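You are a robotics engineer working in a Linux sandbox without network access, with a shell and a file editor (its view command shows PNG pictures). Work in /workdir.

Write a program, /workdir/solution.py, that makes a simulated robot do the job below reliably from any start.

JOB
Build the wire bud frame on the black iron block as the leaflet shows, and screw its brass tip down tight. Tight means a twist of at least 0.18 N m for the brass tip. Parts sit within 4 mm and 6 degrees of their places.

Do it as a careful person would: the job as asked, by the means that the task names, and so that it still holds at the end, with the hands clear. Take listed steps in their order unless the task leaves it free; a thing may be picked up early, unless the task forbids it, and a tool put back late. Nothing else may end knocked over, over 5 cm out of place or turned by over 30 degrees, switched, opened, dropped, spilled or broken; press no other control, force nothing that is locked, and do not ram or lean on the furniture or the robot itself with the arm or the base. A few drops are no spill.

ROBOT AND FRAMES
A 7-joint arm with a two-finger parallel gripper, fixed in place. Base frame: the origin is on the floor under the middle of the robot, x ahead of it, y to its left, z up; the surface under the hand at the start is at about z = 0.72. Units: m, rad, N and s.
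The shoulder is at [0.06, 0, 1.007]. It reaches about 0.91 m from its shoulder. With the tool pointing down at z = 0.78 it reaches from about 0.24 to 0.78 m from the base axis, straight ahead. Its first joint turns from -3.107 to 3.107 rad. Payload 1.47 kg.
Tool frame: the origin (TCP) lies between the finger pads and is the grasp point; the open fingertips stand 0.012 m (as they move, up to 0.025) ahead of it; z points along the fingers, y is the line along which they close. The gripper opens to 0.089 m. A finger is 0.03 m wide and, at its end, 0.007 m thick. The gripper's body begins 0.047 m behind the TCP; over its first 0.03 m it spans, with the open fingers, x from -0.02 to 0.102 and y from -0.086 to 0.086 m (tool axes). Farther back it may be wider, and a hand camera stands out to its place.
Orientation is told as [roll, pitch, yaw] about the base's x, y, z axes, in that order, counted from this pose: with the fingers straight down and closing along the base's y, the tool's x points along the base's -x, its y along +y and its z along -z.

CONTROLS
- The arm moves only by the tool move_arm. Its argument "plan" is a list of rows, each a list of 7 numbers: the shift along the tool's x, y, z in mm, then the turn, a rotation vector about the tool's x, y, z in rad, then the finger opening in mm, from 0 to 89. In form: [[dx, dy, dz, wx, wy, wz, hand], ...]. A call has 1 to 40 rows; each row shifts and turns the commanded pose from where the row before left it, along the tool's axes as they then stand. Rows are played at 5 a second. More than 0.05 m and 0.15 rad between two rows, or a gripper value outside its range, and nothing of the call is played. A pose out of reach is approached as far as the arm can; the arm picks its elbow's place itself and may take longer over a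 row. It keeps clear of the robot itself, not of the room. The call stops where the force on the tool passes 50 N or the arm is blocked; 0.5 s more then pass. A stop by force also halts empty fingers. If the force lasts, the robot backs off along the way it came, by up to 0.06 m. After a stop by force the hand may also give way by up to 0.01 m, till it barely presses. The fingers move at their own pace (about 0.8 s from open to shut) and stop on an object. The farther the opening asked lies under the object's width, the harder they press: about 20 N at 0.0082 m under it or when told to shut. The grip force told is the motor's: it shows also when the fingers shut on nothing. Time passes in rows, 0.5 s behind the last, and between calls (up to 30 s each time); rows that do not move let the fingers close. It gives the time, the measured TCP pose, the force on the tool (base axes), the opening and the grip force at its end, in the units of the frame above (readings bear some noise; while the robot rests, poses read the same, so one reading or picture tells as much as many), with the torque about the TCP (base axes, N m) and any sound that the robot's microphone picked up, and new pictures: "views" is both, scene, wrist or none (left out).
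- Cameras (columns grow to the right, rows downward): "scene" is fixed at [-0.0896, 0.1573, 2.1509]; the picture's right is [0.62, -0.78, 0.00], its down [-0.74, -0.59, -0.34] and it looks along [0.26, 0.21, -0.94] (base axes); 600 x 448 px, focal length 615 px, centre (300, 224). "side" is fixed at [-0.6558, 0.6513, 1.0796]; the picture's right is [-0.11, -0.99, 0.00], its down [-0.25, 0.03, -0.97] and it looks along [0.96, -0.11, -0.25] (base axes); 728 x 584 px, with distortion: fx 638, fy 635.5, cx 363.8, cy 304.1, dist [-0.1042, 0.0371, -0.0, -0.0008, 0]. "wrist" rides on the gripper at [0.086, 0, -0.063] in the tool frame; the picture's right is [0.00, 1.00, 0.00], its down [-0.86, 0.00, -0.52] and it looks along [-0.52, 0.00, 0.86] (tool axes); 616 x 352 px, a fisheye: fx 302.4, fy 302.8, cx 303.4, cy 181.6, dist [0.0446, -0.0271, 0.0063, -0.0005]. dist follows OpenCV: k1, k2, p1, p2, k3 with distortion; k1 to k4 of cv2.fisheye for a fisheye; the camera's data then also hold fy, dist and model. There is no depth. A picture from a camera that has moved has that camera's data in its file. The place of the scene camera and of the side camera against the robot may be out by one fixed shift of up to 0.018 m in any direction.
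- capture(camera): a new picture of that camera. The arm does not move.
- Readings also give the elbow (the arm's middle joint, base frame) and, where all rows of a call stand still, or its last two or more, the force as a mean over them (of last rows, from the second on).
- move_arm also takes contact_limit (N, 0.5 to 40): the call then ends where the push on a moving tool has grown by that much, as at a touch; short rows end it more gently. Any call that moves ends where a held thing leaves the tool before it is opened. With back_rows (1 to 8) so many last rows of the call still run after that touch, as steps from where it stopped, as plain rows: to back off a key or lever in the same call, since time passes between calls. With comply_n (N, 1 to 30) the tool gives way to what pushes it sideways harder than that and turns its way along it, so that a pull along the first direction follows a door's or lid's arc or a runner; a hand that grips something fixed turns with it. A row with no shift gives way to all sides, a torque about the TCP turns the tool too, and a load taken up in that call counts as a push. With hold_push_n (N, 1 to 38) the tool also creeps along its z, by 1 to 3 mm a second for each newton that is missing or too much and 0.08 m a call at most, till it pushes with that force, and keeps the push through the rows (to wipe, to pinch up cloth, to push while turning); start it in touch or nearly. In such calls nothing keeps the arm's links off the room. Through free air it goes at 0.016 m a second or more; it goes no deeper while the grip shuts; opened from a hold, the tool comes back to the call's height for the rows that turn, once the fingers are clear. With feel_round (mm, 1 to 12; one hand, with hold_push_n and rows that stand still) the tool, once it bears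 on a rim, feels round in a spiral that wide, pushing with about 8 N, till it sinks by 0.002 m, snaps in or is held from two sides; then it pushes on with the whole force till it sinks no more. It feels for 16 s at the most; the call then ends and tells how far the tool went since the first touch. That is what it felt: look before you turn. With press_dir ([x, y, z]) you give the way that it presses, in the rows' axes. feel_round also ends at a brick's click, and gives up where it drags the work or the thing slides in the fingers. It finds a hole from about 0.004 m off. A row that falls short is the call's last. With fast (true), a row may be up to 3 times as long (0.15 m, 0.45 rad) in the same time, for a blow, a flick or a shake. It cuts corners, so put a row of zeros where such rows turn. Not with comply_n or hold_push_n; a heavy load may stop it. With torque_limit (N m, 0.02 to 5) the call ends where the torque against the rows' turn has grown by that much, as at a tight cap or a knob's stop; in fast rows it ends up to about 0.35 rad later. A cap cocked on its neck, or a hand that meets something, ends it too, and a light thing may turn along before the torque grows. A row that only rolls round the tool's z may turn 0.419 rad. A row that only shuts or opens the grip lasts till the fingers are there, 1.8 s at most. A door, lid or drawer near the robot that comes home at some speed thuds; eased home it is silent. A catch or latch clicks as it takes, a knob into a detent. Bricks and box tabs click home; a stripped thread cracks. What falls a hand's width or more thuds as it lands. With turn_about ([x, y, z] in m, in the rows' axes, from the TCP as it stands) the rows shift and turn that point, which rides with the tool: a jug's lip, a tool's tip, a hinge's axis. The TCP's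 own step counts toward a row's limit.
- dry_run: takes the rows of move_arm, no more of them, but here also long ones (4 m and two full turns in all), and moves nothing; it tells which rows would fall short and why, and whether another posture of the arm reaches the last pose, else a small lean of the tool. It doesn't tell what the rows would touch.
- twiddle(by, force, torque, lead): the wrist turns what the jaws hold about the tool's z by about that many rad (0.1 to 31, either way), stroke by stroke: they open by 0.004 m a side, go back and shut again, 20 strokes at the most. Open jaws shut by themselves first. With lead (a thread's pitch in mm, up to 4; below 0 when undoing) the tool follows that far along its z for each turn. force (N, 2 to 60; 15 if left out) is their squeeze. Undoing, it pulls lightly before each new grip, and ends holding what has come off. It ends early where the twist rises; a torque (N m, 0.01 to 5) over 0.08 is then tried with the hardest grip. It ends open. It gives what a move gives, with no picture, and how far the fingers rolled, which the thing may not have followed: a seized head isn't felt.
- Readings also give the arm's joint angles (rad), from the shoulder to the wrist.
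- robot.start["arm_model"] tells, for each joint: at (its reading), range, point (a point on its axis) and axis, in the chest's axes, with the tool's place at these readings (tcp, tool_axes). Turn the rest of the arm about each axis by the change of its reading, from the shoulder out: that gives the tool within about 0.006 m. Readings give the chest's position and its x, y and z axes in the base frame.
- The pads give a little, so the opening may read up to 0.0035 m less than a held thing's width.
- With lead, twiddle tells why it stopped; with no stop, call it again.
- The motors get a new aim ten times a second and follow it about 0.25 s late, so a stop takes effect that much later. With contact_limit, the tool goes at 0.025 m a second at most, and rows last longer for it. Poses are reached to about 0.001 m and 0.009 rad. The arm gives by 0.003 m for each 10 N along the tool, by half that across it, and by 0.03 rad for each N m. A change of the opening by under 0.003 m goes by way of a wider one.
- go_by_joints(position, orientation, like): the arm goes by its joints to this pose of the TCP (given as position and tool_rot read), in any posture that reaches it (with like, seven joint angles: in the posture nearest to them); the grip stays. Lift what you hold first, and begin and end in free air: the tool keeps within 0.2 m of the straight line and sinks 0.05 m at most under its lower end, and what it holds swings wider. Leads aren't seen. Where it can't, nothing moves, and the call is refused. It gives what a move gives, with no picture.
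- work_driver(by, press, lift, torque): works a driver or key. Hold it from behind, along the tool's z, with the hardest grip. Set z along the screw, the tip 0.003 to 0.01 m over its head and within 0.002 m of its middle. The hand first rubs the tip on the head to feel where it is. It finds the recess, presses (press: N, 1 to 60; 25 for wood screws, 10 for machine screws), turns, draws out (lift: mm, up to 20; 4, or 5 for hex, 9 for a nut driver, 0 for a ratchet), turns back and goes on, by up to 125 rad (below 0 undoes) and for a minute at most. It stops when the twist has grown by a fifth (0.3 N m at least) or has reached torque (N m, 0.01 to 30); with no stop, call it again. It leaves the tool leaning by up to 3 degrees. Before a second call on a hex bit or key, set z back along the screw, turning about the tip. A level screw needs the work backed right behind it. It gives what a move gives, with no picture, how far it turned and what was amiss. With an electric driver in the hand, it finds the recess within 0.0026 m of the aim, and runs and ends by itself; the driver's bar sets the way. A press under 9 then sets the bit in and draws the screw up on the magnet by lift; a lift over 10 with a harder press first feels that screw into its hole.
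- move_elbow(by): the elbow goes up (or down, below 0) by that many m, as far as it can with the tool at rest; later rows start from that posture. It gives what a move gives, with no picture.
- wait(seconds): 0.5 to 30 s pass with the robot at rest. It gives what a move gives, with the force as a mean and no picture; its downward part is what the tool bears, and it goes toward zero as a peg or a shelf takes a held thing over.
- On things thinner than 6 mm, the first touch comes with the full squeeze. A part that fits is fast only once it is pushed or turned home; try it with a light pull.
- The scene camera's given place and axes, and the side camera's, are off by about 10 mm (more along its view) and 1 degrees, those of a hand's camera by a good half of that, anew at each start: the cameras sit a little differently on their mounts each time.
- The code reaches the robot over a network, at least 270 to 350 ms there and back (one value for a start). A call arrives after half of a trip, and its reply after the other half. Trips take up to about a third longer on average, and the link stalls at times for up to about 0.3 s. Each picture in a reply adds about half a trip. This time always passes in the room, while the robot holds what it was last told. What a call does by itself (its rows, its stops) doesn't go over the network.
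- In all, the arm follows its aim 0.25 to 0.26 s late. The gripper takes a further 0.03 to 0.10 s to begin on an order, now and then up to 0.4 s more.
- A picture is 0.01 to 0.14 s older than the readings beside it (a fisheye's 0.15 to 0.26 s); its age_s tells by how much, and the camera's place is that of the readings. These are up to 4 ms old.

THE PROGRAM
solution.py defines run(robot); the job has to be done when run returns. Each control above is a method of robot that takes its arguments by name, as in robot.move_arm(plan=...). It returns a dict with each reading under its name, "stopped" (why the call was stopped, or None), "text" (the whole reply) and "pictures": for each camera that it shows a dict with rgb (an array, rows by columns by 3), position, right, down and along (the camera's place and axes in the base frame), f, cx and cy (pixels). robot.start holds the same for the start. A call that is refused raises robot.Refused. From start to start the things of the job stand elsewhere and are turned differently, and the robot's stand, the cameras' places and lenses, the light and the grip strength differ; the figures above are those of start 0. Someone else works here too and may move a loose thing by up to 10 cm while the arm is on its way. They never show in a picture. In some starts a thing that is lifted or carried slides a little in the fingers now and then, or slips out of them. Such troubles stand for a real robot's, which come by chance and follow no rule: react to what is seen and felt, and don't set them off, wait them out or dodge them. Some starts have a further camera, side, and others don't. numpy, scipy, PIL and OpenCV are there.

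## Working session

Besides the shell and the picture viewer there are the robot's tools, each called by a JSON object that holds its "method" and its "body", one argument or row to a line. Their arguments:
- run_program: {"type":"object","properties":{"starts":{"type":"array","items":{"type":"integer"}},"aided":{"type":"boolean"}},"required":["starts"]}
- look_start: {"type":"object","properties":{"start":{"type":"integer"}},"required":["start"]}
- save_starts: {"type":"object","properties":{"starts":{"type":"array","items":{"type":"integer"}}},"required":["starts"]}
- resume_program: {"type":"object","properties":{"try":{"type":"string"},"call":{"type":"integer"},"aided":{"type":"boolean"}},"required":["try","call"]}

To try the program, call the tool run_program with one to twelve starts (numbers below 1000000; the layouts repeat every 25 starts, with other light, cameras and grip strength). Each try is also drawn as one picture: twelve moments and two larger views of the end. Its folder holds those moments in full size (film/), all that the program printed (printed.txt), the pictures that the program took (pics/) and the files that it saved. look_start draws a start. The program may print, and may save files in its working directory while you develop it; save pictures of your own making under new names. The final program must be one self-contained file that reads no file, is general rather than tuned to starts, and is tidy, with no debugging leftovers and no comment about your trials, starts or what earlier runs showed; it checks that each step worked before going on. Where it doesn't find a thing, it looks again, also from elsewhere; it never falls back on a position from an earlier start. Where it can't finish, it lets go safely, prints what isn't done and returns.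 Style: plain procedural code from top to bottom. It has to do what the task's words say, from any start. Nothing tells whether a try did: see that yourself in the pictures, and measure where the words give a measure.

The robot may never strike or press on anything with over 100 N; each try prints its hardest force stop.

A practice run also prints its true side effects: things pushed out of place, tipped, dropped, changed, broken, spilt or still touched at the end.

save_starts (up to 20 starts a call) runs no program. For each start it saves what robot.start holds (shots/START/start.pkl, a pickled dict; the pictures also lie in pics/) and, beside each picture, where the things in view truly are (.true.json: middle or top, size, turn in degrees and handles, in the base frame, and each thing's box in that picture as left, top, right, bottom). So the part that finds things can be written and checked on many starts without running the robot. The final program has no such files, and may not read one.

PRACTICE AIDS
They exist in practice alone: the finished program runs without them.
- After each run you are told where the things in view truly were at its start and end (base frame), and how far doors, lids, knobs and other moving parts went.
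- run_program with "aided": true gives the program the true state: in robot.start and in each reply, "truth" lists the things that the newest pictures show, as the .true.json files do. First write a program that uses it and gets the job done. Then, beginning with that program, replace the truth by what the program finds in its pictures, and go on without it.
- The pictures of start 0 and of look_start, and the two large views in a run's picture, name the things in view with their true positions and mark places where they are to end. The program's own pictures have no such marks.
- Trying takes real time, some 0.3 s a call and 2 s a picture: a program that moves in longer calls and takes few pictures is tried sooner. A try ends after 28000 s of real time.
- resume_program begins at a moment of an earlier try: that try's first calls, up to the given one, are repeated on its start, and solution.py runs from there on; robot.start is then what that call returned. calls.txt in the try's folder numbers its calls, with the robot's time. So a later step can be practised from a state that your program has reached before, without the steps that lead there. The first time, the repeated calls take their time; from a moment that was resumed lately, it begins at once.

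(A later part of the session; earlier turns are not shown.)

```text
truly, at the start (base frame, m): iron block middle [0.698, -0.005, 0.848], turned -90.0 degrees; wire rib middle [0.649, 0.165, 0.846], turned 0.0 degrees; wire rib middle [0.649, 0.207, 0.846], turned 0.0 degrees; wire rib middle [0.649, 0.249, 0.846], turned 0.0 degrees; wire rib middle [0.649, 0.291, 0.846], turned 0.0 degrees; wire rib middle [0.671, -0.118, 0.846], turned 0.0 degrees; wire rib middle [0.671, -0.16, 0.846], turned 0.0 degrees; wire rib middle [0.671, -0.202, 0.846], turned 0.0 degrees; wire rib middle [0.671, -0.244, 0.846], turned 0.0 degrees; woven wire band middle [0.658, 0.409, 0.74], turned -90.0 degrees; large twisted hoop middle [0.679, -0.36, 0.744], turned -90.0 degrees; small twisted hoop middle [0.658, 0.409, 0.744], turned -90.0 degrees; crown cup middle [0.772, -0.214, 0.74], turned 102.0 degrees; brass tip middle [0.564, -0.352, 0.738], turned 146.0 degrees; parts board middle [0.679, -0.28, 0.733], turned -90.0 degrees; wire S-hook middle [0.86, -0.26, 0.722], turned 25.0 degrees
truly, at the end (base frame, m): iron block middle [0.698, -0.005, 0.848], turned -90.0 degrees; wire rib middle [0.649, 0.165, 0.846], turned 0.0 degrees; wire rib middle [0.649, 0.207, 0.846], turned 0.0 degrees; wire rib middle [0.649, 0.249, 0.846], turned 0.0 degrees; wire rib middle [0.649, 0.291, 0.846], turned 0.0 degrees; wire rib middle [0.671, -0.118, 0.846], turned 0.0 degrees; wire rib middle [0.671, -0.16, 0.846], turned 0.0 degrees; wire rib middle [0.671, -0.202, 0.846], turned 0.0 degrees; wire rib middle [0.671, -0.244, 0.846], turned 0.0 degrees; woven wire band middle [0.658, 0.409, 0.74], turned -90.0 degrees; large twisted hoop middle [0.679, -0.36, 0.744], turned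 -90.0 degrees; small twisted hoop middle [0.658, 0.409, 0.744], turned -90.0 degrees; crown cup middle [0.772, -0.214, 0.74], turned 102.0 degrees; brass tip middle [0.564, -0.352, 0.738], turned 146.0 degrees; parts board middle [0.679, -0.28, 0.733], turned -90.0 degrees; wire S-hook middle [0.85, -0.34, 0.722], turned 75.0 degrees
] err [ 0.2 -0.2 -1. ] [-1. -0. -3.] stop None F [-0.6, -0.1, -0.1] None T [0.0, 0.01, 0.04] gap 0.0889 0.0 t 13.1
mv [0.7073 0.0045 1.02  ] err [ 0.2 -1.   0. ] [-1. -2. -2.] stop None F [-0.4, 0.8, -0.6] None T [0.01, -0.04, 0.0] gap 0.0889 0.0 t 16.1
mv [0.6879 0.0175 1.0192] err [ 0.6 -0.3 -0.9] [-2. -2.  1.] stop None F [-0.3, -0.8, 0.5] None T [0.03, 0.0, 0.0] gap 0.0889 0.0 t 19.5
mv [0.7446 0.096  0.9848] err [-0.9 -1.  -0.9] [-3. -6. -6.] stop None F [0.7, -0.7, 0.0] None T [0.02, 0.01, 0.02] gap 0.0889 0.1 t 22.3
mv [0.6676 0.2769 1.022 ] err [-0.3 -2.  -1.6] [-1.  4. -3.] stop None F [0.2, -0.6, -0.6] None T [0.0, -0.02, -0.03] gap 0.0889 0.1 t 24.9
mv [0.6325 0.4023 0.9892] err [-1.6  0.5 -1.6] [-5.  0.  0.] stop None F [0.2, 0.2, -1.0] None T [0.02, 0.03, -0.01] gap 0.0889 0.0 t 26.8
mv [0.637 0.291 1.   ] err [ 0.  -1.4 -2. ] [-3. -0.  1.] stop None F [-0.4, -0.3, 0.2] None T [-0.01, 0.0, 0.01] gap 0.0889 0.0 t 28.8
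mv [0.637 0.165 1.   ] err [ 2.6 -1.6  0.5] [-3. -0.  1.] stop None F [-0.3, 0.1, -0.6] None T [0.0, 0.03, 0.0] gap 0.0889 0.1 t 30.7
mv [ 0.659 -0.118  1.   ] err [ 0.9 -0.7 -0.9] [-4.  0. -1.] stop None F [0.0, -0.8, 0.7] None T [-0.02, 0.01, 0.0] gap 0.0889 0.1 t 33.9
mv [ 0.659 -0.244  1.   ] err [-2.8 -0.5 -0.4] [-3. -0.  2.] stop None F [0.3, 0.6, 0.3] None T [0.03, -0.01, -0.01] gap 0.0889 0.0 t 35.7
mv [ 0.659 -0.244  1.02 ] err [ 0.3 -1.8  0.3] [-3.  0. -0.] stop None F [1.5, -0.5, 0.1] None T [-0.01, 0.04, -0.02] gap 0.0889 0.1 t 37.8
mv [ 0.6752 -0.2439  1.022 ] err [ 0.1 -0.2  0.5] [-5. -2.  0.] stop None F [0.3, 0.6, -0.9] None T [-0.01, 0.0, 0.01] gap 0.0889 0.1 t 39.3
mv [ 0.6469 -0.4412  1.008 ] err [ 2.3 -0.5 -0.3] [ 2.  0. -3.] stop None F [-0.1, 0.8, 0.6] None T [0.0, 0.0, 0.01] gap 0.0889 0.1 t 41.6
mv [ 0.7272 -0.2093  1.    ] err [0.6 1.  0.5] [-3. -3. -0.] stop None F [-0.5, -0.2, -0.3] None T [-0.03, 0.02, -0.04] gap 0.0889 0.0 t 44.5
mv [ 0.7321 -0.1932  1.    ] err [ 0.3 -0.6 -0.3] [-3. -7. -1.] stop None F [1.3, -0.2, 0.9] None T [0.02, 0.0, 0.02] gap 0.0889 0.0 t 47.9
mv [ 0.5659 -0.3636  1.0008] err [ 1.7 -2.7  0.1] [-3.  2.  2.] stop None F [0.7, -0.7, -0.3] None T [0.02, 0.0, -0.01] gap 0.0889 0.0 t 51.9
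mv [ 0.5755 -0.3498  1.0008] err [ 0.1 -0.9  0.4] [ 2. -0. -0.] stop None F [-1.2, 0.1, -0.2] None T [0.01, 0.02, -0.02] gap 0.0889 0.1 t 55.3
mv [ 0.5755 -0.3498  1.0008] err [ 0.1 -0.9  0.5] [2. 0. 2.] stop None F [-1.0, -0.7, -1.0] [-0.12, -0.06, -0.22] T [0.02, -0.02, 0.02] gap 0.0889 0.1 t 56.7

start 14: the program ran to its end; ended at 57 s after 22 calls; force stops 0; side effects: none; picture: runs/009_start14/film.png
truly, at the start (base frame, m): iron block middle [0.53, -0.089, 0.848], turned -17.0 degrees; wire rib middle [0.518, 0.062, 0.846], turned 0.0 degrees; wire rib middle [0.517, 0.104, 0.846], turned 0.0 degrees; wire rib middle [0.517, 0.146, 0.846], turned 0.0 degrees; wire rib middle [0.517, 0.188, 0.846], turned 0.0 degrees; wire rib middle [0.52, -0.219, 0.846], turned -1.0 degrees; wire rib middle [0.519, -0.261, 0.846], turned -1.0 degrees; wire rib middle [0.519, -0.303, 0.846], turned -1.0 degrees; wire rib middle [0.518, -0.345, 0.846], turned -1.0 degrees; woven wire band middle [0.525, 0.306, 0.74], turned -90.0 degrees; large twisted hoop middle [0.525, -0.462, 0.744], turned -91.0 degrees; small twisted hoop middle [0.525, 0.306, 0.744], turned -90.0 degrees; crown cup middle [0.462, -0.632, 0.731], turned 21.0 degrees; brass tip middle [0.603, -0.667, 0.738], turned -93.0 degrees; parts board middle [0.526, -0.382, 0.733], turned -91.0 degrees
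truly, at the end (base frame, m): iron block middle [0.53, -0.089, 0.848], turned -17.0 degrees; wire rib middle [0.518, 0.062, 0.846], turned 0.0 degrees; wire rib middle [0.517, 0.104, 0.846], turned 0.0 degrees; wire rib middle [0.517, 0.146, 0.846], turned 0.0 degrees; wire rib middle [0.517, 0.188, 0.846], turned 0.0 degrees; wire rib middle [0.52, -0.219, 0.846], turned -1.0 degrees; wire rib middle [0.519, -0.261, 0.846], turned -1.0 degrees; wire rib middle [0.519, -0.303, 0.846], turned -1.0 degrees; wire rib middle [0.518, -0.345, 0.846], turned -1.0 degrees; woven wire band middle [0.525, 0.306, 0.74], turned -90.0 degrees; large twisted hoop middle [0.525, -0.462, 0.744], turned -91.0 degrees; small twisted hoop middle [0.525, 0.306, 0.744], turned -90.0 degrees; crown cup middle [0.462, -0.632, 0.731], turned 21.0 degrees; brass tip middle [0.603, -0.667, 0.738], turned -93.0 degrees; parts board middle [0.526, -0.382, 0.733], turned -91.0 degrees; wire S-hook middle [0.7, -0.44, 0.722], turned 75.0 degrees
1.0192] err [0.6 0.6 0. ] [-3. -3.  5.] stop None F [0.1, -0.8, 0.3] None T [-0.03, -0.01, -0.05] gap 0.089 0.0 t 12.4
mv [ 0.5541 -0.0838  1.0192] err [-0.3 -0.4 -0.5] [ 4. -2.  2.] stop None F [0.3, -0.3, -0.6] None T [0.03, 0.03, 0.03] gap 0.089 0.1 t 15.5
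mv [ 0.5241 -0.0651  1.0192] err [-0.7 -1.2 -0.7] [4. 3. 6.] stop None F [-0.3, -0.8, 0.2] None T [-0.03, 0.01, -0.01] gap 0.089 0.0 t 18.9
mv [ 0.6279 -0.0044  0.9753] err [ 1.5  0.2 -1.1] [ 3. -3.  2.] stop None F [0.2, -0.5, 0.3] None T [-0.03, 0.0, -0.01] gap 0.089 0.1 t 21.8
mv [0.5585 0.1857 1.0203] err [ 0.9 -2.8 -0.5] [ 2.  3. -0.] stop None F [0.9, 0.3, -0.2] None T [0.01, 0.03, -0.03] gap 0.089 0.1 t 24.0
mv [0.5497 0.3358 0.992 ] err [ 0.5 -2.   0.4] [2. 2. 2.] stop None F [-1.3, -0.6, 0.0] None T [0.01, -0.03, 0.03] gap 0.089 0.0 t 26.2
mv [0.505  0.1881 1.    ] err [-0.2  0.1 -3.2] [2. 2. 4.] stop None F [0.6, 0.1, -0.9] None T [0.02, 0.04, 0.0] gap 0.089 0.0 t 28.3
mv [0.506  0.0621 1.    ] err [-1.  -2.  -2.8] [2. 2. 4.] stop None F [1.0, -0.2, -0.9] None T [-0.01, 0.0, -0.02] gap 0.089 0.1 t 30.3
mv [ 0.508  -0.2189  1.    ] err [ 4.8 -1.  -3. ] [2. 0. 4.] stop None F [-0.2, -0.5, 0.8] None T [-0.02, -0.03, -0.02] gap 0.089 0.2 t 33.0
mv [ 0.506  -0.3449  1.    ] err [-0.5 -1.  -1.4] [2. 2. 4.] stop None F [-0.2, 0.2, -0.3] None T [0.02, 0.01, -0.02] gap 0.089 0.0 t 35.0
mv [ 0.506  -0.3449  1.02  ] err [-0.9 -1.4 -1.1] [2. 2. 4.] stop None F [0.4, 0.8, -0.5] None T [0.0, 0.01, -0.01] gap 0.089 0.0 t 36.4
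mv [ 0.5605 -0.3623  1.0203] err [-1.1  1.1 -2. ] [2. 0. 4.] stop None F [-0.1, 0.1, -0.5] None T [-0.02, -0.03, -0.01] gap 0.089 0.0 t 37.9
mv [ 0.5261 -0.5478  1.011 ] err [-4.6  0.3  0.9] [-2. -2.  4.] stop None F [0.5, 0.0, -0.1] None T [0.02, -0.02, 0.03] gap 0.089 0.0 t 40.1
mv [ 0.4312 -0.5992  1.    ] err [-3.1  0.3 -1.9] [-3.  2.  8.] stop None F [-0.1, -0.8, -0.4] None T [0.02, -0.01, -0.02] gap 0.089 0.0 t 44.0
mv [ 0.4454 -0.5902  1.    ] err [-3.4  0.1 -1.7] [ 3. -2.  6.] stop None F [0.3, 0.1, -0.6] None T [0.0, 0.01, -0.02] gap 0.089 0.0 t 47.4
mv [ 0.5366 -0.5988  1.    ] err [-3.8  0.2 -2. ] [-3.  1.  5.] stop None F [-0.1, -0.4, 1.1] None T [0.02, -0.03, 0.04] gap 0.089 0.1 t 50.9
mv [ 0.5497 -0.5882  1.    ] err [-3.4  0.5 -1.5] [1. 2. 5.] stop None F [-0.4, -0.5, 0.5] None T [-0.01, -0.03, 0.01] gap 0.089 0.1 t 54.3
mv [ 0.5497 -0.5882  1.    ] err [-3.3  0.5 -1.6] [1. 1. 7.] stop None F [1.0, 0.4, 0.7] [-0.17, 0.2, -0.04] T [0.0, 0.03, -0.01] gap 0.089 0.0 t 55.8
```

```bash
cd /workdir; ls runs; grep -l "out of reach" runs/*/printed.txt
```

```text
003_start4
004_start4
005_start4
006_start4
007_start4
008_start4
009_start0
009_start1
009_start12
009_start13
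009_start14
009_start2
009_start3
009_start5
009_start6
009_start7
009_start8
009_start9
```

```bash
cd /workdir; ls; ls dev runs; cat dev/base0.py; cat dev/camu.py; cat dev/ba0.py
```

```text
dev
he4.npy
pics
runs
shots
solution.py
start0
tab.py
v
dev:
ba0.py
base0.py
camu.py
e1.py
e2.py
e3.py
e4.py
e5.py
e6.py
e7.py
known.py
mont.py

runs:
003_start4
004_start4
005_start4
006_start4
007_start4
008_start4
009_start0
009_start1
009_start12
009_start13
009_start14
009_start2
009_start3
009_start5
009_start6
009_start7
009_start8
009_start9
import numpy as np, cv2, pickle, time
from scipy.spatial.transform import Rotation as Rot
R0=np.diag([-1.,1.,-1.])
def rv(v): return Rot.from_rotvec(v).as_matrix()
def lg(R): return Rot.from_matrix(R).as_rotvec()
def pose(r): return np.array(r['position'],float), Rot.from_euler('xyz',r['tool_rot']).as_matrix()@R0
def rpy(R): return Rot.from_matrix(R@R0.T).as_euler('xyz').tolist()
CAMP=np.array([.0866,0,-.0627]); CAMR=np.array([[0,1,0],[-.856,0,-.517],[-.517,0,.856]]).T
CAMR=Rot.from_matrix(CAMR).as_matrix()
def tool_for_cam(c,target,down):
    z=np.array(target,float)-c; z/=np.linalg.norm(z)
    y=np.array(down,float); y=y-z*(y@z); y/=np.linalg.norm(y)
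    Rc=np.stack([np.cross(y,z),y,z],1)
    R=Rc@CAMR.T
    return np.array(c)-R@CAMP,R
def frame(yaw,tilt=0):
    return rv([0,0,yaw])@rv([0,-tilt,0])@R0
LOG=[]
class A: pass
def init(robot):
    A.robot=robot;A.r=robot.start;A.hand=89.
def go(p,R,hand=None,views='none',step=.04,astep=.13,hold=2,**kw):
    p0,Rr=pose(A.r); p=np.array(p,float)
    if hand is not None:A.hand=hand
    w=lg(Rr.T@R); n=max(1,int(np.ceil(max(np.linalg.norm(p-p0)/step,np.linalg.norm(w)/astep))))
    rows=[]
    for i in range(n):
        Ri=Rr@rv(w*i/n)
        rows.append([*(Ri.T@(p-p0)/n*1000),*(w/n),A.hand])
    rows+=[[0,0,0,0,0,0,A.hand]]*hold
    rows=[[float(x) for x in r] for r in rows]
    while rows:
        c,rows=rows[:40],rows[40:]
        A.r=A.robot.move_arm(plan=c,views=views if not rows else 'none',**kw)
        if A.r['stopped']:break
    q,Q=pose(A.r)
    print('go',np.round(p,4),'err',np.round((q-p)*1000,1),np.round(lg(R.T@Q),4),'stop',A.r['stopped'],'F',A.r['wrist_force'],'gap',A.r['finger_gap'],'q',A.r['joint angles'],'t',A.r['time_s'])
    LOG.append(A.r)
    return A.r
def save(name='log.pkl'):
    pickle.dump([dict(r) for r in LOG],open(name,'wb'))
def fk(q,m):
    R=np.eye(3);t=np.zeros(3);pts=[];axs=[]
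    for i in range(7):
        a=np.array(m['axis'][i]);a=a/np.linalg.norm(a);p=np.array(m['point'][i])+[0,0,1.007]
        pts.append(R@p+t);axs.append(R@a)
        Q=rv(a*(q[i]-m['at'][i]));t=t+R@(p-Q@p);R=R@Q
    return R@(np.array(m['tcp'])+[0,0,1.007])+t,R@np.array(m['tool_axes']).T,np.array(pts),np.array(axs)
def ik(p,R,m,q0=None):
    best=None
    lo,hi=np.array(m['range']).T
    az=np.arctan2(p[1],p[0]-.06)
    for j7 in (-2,0,2):
        q=np.array([az,0,0,1.8,0,1.2,j7]) if q0 is None else np.array(q0,float)
        for it in range(100):
            P,Q,pts,axs=fk(q,m)
            e=np.r_[p-P,lg(R@Q.T)*.3]
            J=np.vstack([np.cross(axs,P-pts).T,axs.T*.3])
            Ji=J.T@np.linalg.inv(J@J.T+1e-4*np.eye(6))
            d=Ji@e+(np.eye(7)-Ji@J)@np.array([0,0,-.3*q[2],0,0,0,0])*(it<70)
            q=np.clip(q+d*min(1,.3/np.abs(d).max()),lo+.05,hi-.05)
        c=np.linalg.norm(e)+1e-4*abs(q[6])
        if best is None or c<best[0]:best=(c,q)
    return best[1],best[0]
def gj(p,R):
    q,c=ik(np.array(p,float),R,A.robot.start['arm_model'] if not hasattr(A,'m') else A.m)
    print('ik',np.round(q,2),c)
    try:
        A.r=A.robot.go_by_joints(position=[float(x) for x in p],orientation=rpy(R),like=q.tolist())
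    except A.robot.Refused as e:
        print('refused',e);return
    P,Q=pose(A.r)
    print('gj err',np.round((P-p)*1000,1),np.round(lg(R.T@Q),4),A.r['stopped'],A.r['joint angles'],A.r['time_s'])
def snap(cam='wrist'):
    r=A.robot.capture(camera=cam);LOG.append(r);return r
def raw(rows,**kw):
    A.r=A.robot.move_arm(plan=[[float(x) for x in r] for r in rows],**kw);r=A.r
    print('raw',np.round(np.sum(np.array(rows)[:,:6],0),4),r['position'],r['tool_rot'],r['wrist_force'],r.get('mean force'),r['ft_torque'],r['finger_gap'],r['grasp_force'],r['stopped'],r['time_s'])
    return r
def sync():
    A.p,A.R=pose(A.r)
def mv(p,R=None,hand=None,step=.04,astep=.13,hold=1,**kw):
    p0,Rr=A.p,A.R; p=np.array(p,float); R=Rr if R is None else R
    if hand is not None:A.hand=hand
    w=lg(Rr.T@R); n=max(1,int(np.ceil(max(np.linalg.norm(p-p0)/step,np.linalg.norm(w)/astep))))
    rows=[]
    for i in range(n):
        Ri=Rr@rv(w*i/n)
        rows.append([*(Ri.T@(p-p0)/n*1000),*(w/n),A.hand])
    rows+=[[0,0,0,0,0,0,A.hand]]*hold
    rows=[[float(x) for x in r] for r in rows]
    while rows:
        c,rows=rows[:40],rows[40:]
        A.r=A.robot.move_arm(plan=c,**kw)
        if A.r['stopped']:break
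    q,Q=pose(A.r);r=A.r
    print('mv',np.round(p,4),'err',np.round((q-p)*1000,1),np.round(lg(R.T@Q)*1000,0),'stop',r['stopped'],'F',r['wrist_force'],r.get('mean force'),'T',r['ft_torque'],'gap',r['finger_gap'],r['grasp_force'],'t',r['time_s'])
    A.p,A.R=p,R
    if r['stopped']:
        d=p-p0;A.p=p0+d*np.clip((q-p0)@d/max(d@d,1e-12),0,1)
    if 'out of reach' in r['text']: print(r['text']);sync()
    return A.r
def shot(cam='wrist'):
    r=dict(A.r);c=A.robot.capture(camera=cam);r['pictures']=c['pictures'];r['truth']=c.get('truth');r['cmd']=(A.p,A.R);LOG.append(r);return r
def tr(r,name,near=None):
    T=[t for t in r['truth'] if t['name']==name] if isinstance(r['truth'],list) else [t for t in r['truth']['things'] if t['name']==name]
    if near is not None:T.sort(key=lambda t:np.linalg.norm(np.array(t['centre'][:2])-near[:2]))
    return T[0] if T else None
import numpy as np,cv2,json,pickle
def project(cam,P):
    P=np.asarray(P,float)
    R=np.stack([cam['right'],cam['down'],cam['along']],1)
    X=(P-np.asarray(cam['position']))@R
    fx=cam['f'];fy=cam.get('fy',fx)
    if cam.get('model')=='fisheye':
        r=np.hypot(X[...,0],X[...,1])+1e-12;t=np.arctan2(r,X[...,2]);k=cam['dist']
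        td=t*(1+k[0]*t**2+k[1]*t**4+k[2]*t**6+k[3]*t**8)
        x=X[...,0]/r*td;y=X[...,1]/r*td
    else:
        x=X[...,0]/X[...,2];y=X[...,1]/X[...,2]
        if 'dist' in cam:
            k=cam['dist'];r2=x*x+y*y;g=1+k[0]*r2+k[1]*r2**2+k[4]*r2**3
            x,y=x*g+2*k[2]*x*y+k[3]*(r2+2*x*x),y*g+k[2]*(r2+2*y*y)+2*k[3]*x*y
    return np.stack([fx*x+cam['cx'],fy*y+cam['cy']],-1)
def rect(cam,o,u,v,ur,vr,res):
    U,V=np.meshgrid(np.arange(ur[0],ur[1],res),np.arange(vr[1],vr[0],-res))
    P=np.asarray(o)+U[...,None]*np.asarray(u)+V[...,None]*np.asarray(v)
    m=project(cam,P).astype(np.float32)
    return cv2.remap(np.ascontiguousarray(cam['rgb'][...,::-1]),m[...,0],m[...,1],cv2.INTER_CUBIC)
def grid(im,ur,vr,res,step=.01,col=(0,255,255)):
    im=im.copy();o=im.copy()
    for u in np.arange(np.ceil(ur[0]/step)*step,ur[1],step):
        x=int(round((u-ur[0])/res));cv2.line(o,(x,0),(x,im.shape[0]),col,1)
    for v in np.arange(np.ceil(vr[0]/step)*step,vr[1],step):
        y=int(round((vr[1]-v)/res));cv2.line(o,(0,y),(im.shape[1],y),col,1)
    im=cv2.addWeighted(im,.78,o,.22,0)
    for u in np.arange(np.ceil(ur[0]/step/2)*step*2,ur[1],step*2):
        x=int(round((u-ur[0])/res));cv2.putText(im,f'{u*1000:.0f}',(x-8,12),0,.4,col,1)
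    for v in np.arange(np.ceil(vr[0]/step)*step,vr[1],step):
        y=int(round((vr[1]-v)/res));cv2.putText(im,f'{v*1000:.0f}',(0,y+4),0,.4,col,1)
    return im
def loadpic(f):
    c=json.load(open(f[:-4]+'.json'));c={k:(np.array(v) if isinstance(v,list) else v) for k,v in c.items()}
    c['rgb']=cv2.imread(f)[...,::-1];return c
import sys;sys.path.insert(0,'dev')
from base0 import *
from camu import *
from scipy.optimize import least_squares
from scipy import ndimage as ndi
np.set_printoptions(precision=3,suppress=True,linewidth=200)
def fix(c,x):
    R=Rot.from_matrix(np.stack([c['right'],c['down'],c['along']],1)).as_matrix()
    d=dict(c);d['position']=np.asarray(c['position'])+R@x[:3];R=R@rv(x[3:6])
    d['right'],d['down'],d['along']=R.T
    return d
def samp(c,P):
    m=project(c,P);g=c['rgb'].astype(np.float32).mean(2)
    return ndi.map_coordinates(g,[m[...,1],m[...,0]],order=1,cval=np.nan)
def slots(c,b):
    out=[]
    for k in range(8):
        a=b[3]+k*np.pi/4;e=np.array([np.cos(a),np.sin(a),0]);n=np.array([-e[1],e[0],0])
        u=np.arange(.018,.0655,.00025);v=np.arange(-.008,.00801,.00025)
        I=samp(c,b[:3]+u[:,None,None]*e+v[None,:,None]*n)
        if np.isnan(I).any():continue
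        bg=np.median(I);D=1-I/bg
        prof=D[(u>.032)&(u<.052)].mean(0)
        if prof.max()<.5 or I.max()>1.35*bg:continue
        w=np.clip(prof-.2,0,None);v0=w@v/w.sum()
        al=D[:,abs(v-v0)<.001].mean(1);h=np.median(al[(u>.032)&(u<.052)])
        w=np.clip(al/h,.2,.8)-.2;u0=w@u/w.sum();ln=w.sum()/.6*.00025
        out.append((k,project(c,b[:3]+u0*e+v0*n),ln,prof.sum()*.00025))
    return out
def ba(L,b0):
    x=np.r_[np.zeros(6),b0,.043]
    for it in range(4):
        obs=[slots(fix(c,x[:6]),x[6:10]) for c in L]
        def res(x):
            r=[]
            for c,o in zip(L,obs):
                d=fix(c,x[:6])
                for k,px,*_ in o:
                    a=x[9]+k*np.pi/4
                    r.append(project(d,x[6:9]+x[10]*np.array([np.cos(a),np.sin(a),0]))-px)
            return np.ravel(r)
        s=least_squares(res,x,x_scale=.001,loss='soft_l1',f_scale=.3);x=s.x
    print(x*1000,np.std(s.fun),[len(o) for o in obs])
    print('len,width',np.median([q[2:] for o in obs for q in o],0))
    i=0
    for o in obs:
        r=s.fun[i:i+2*len(o)].reshape(-1,2);i+=2*len(o)
        if len(o):print(r.mean(0),r.std(0))
    return x
if __name__=='__main__':
    L=[r['pictures']['wrist'] for f in ('003','004') for r in pickle.load(open(f'runs/{f}_start4/log.pkl','rb')) if 'wrist' in r['pictures']]
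    x=ba(L[:18],[.594,.02,.752,0])
    np.save('he4.npy',x)
```

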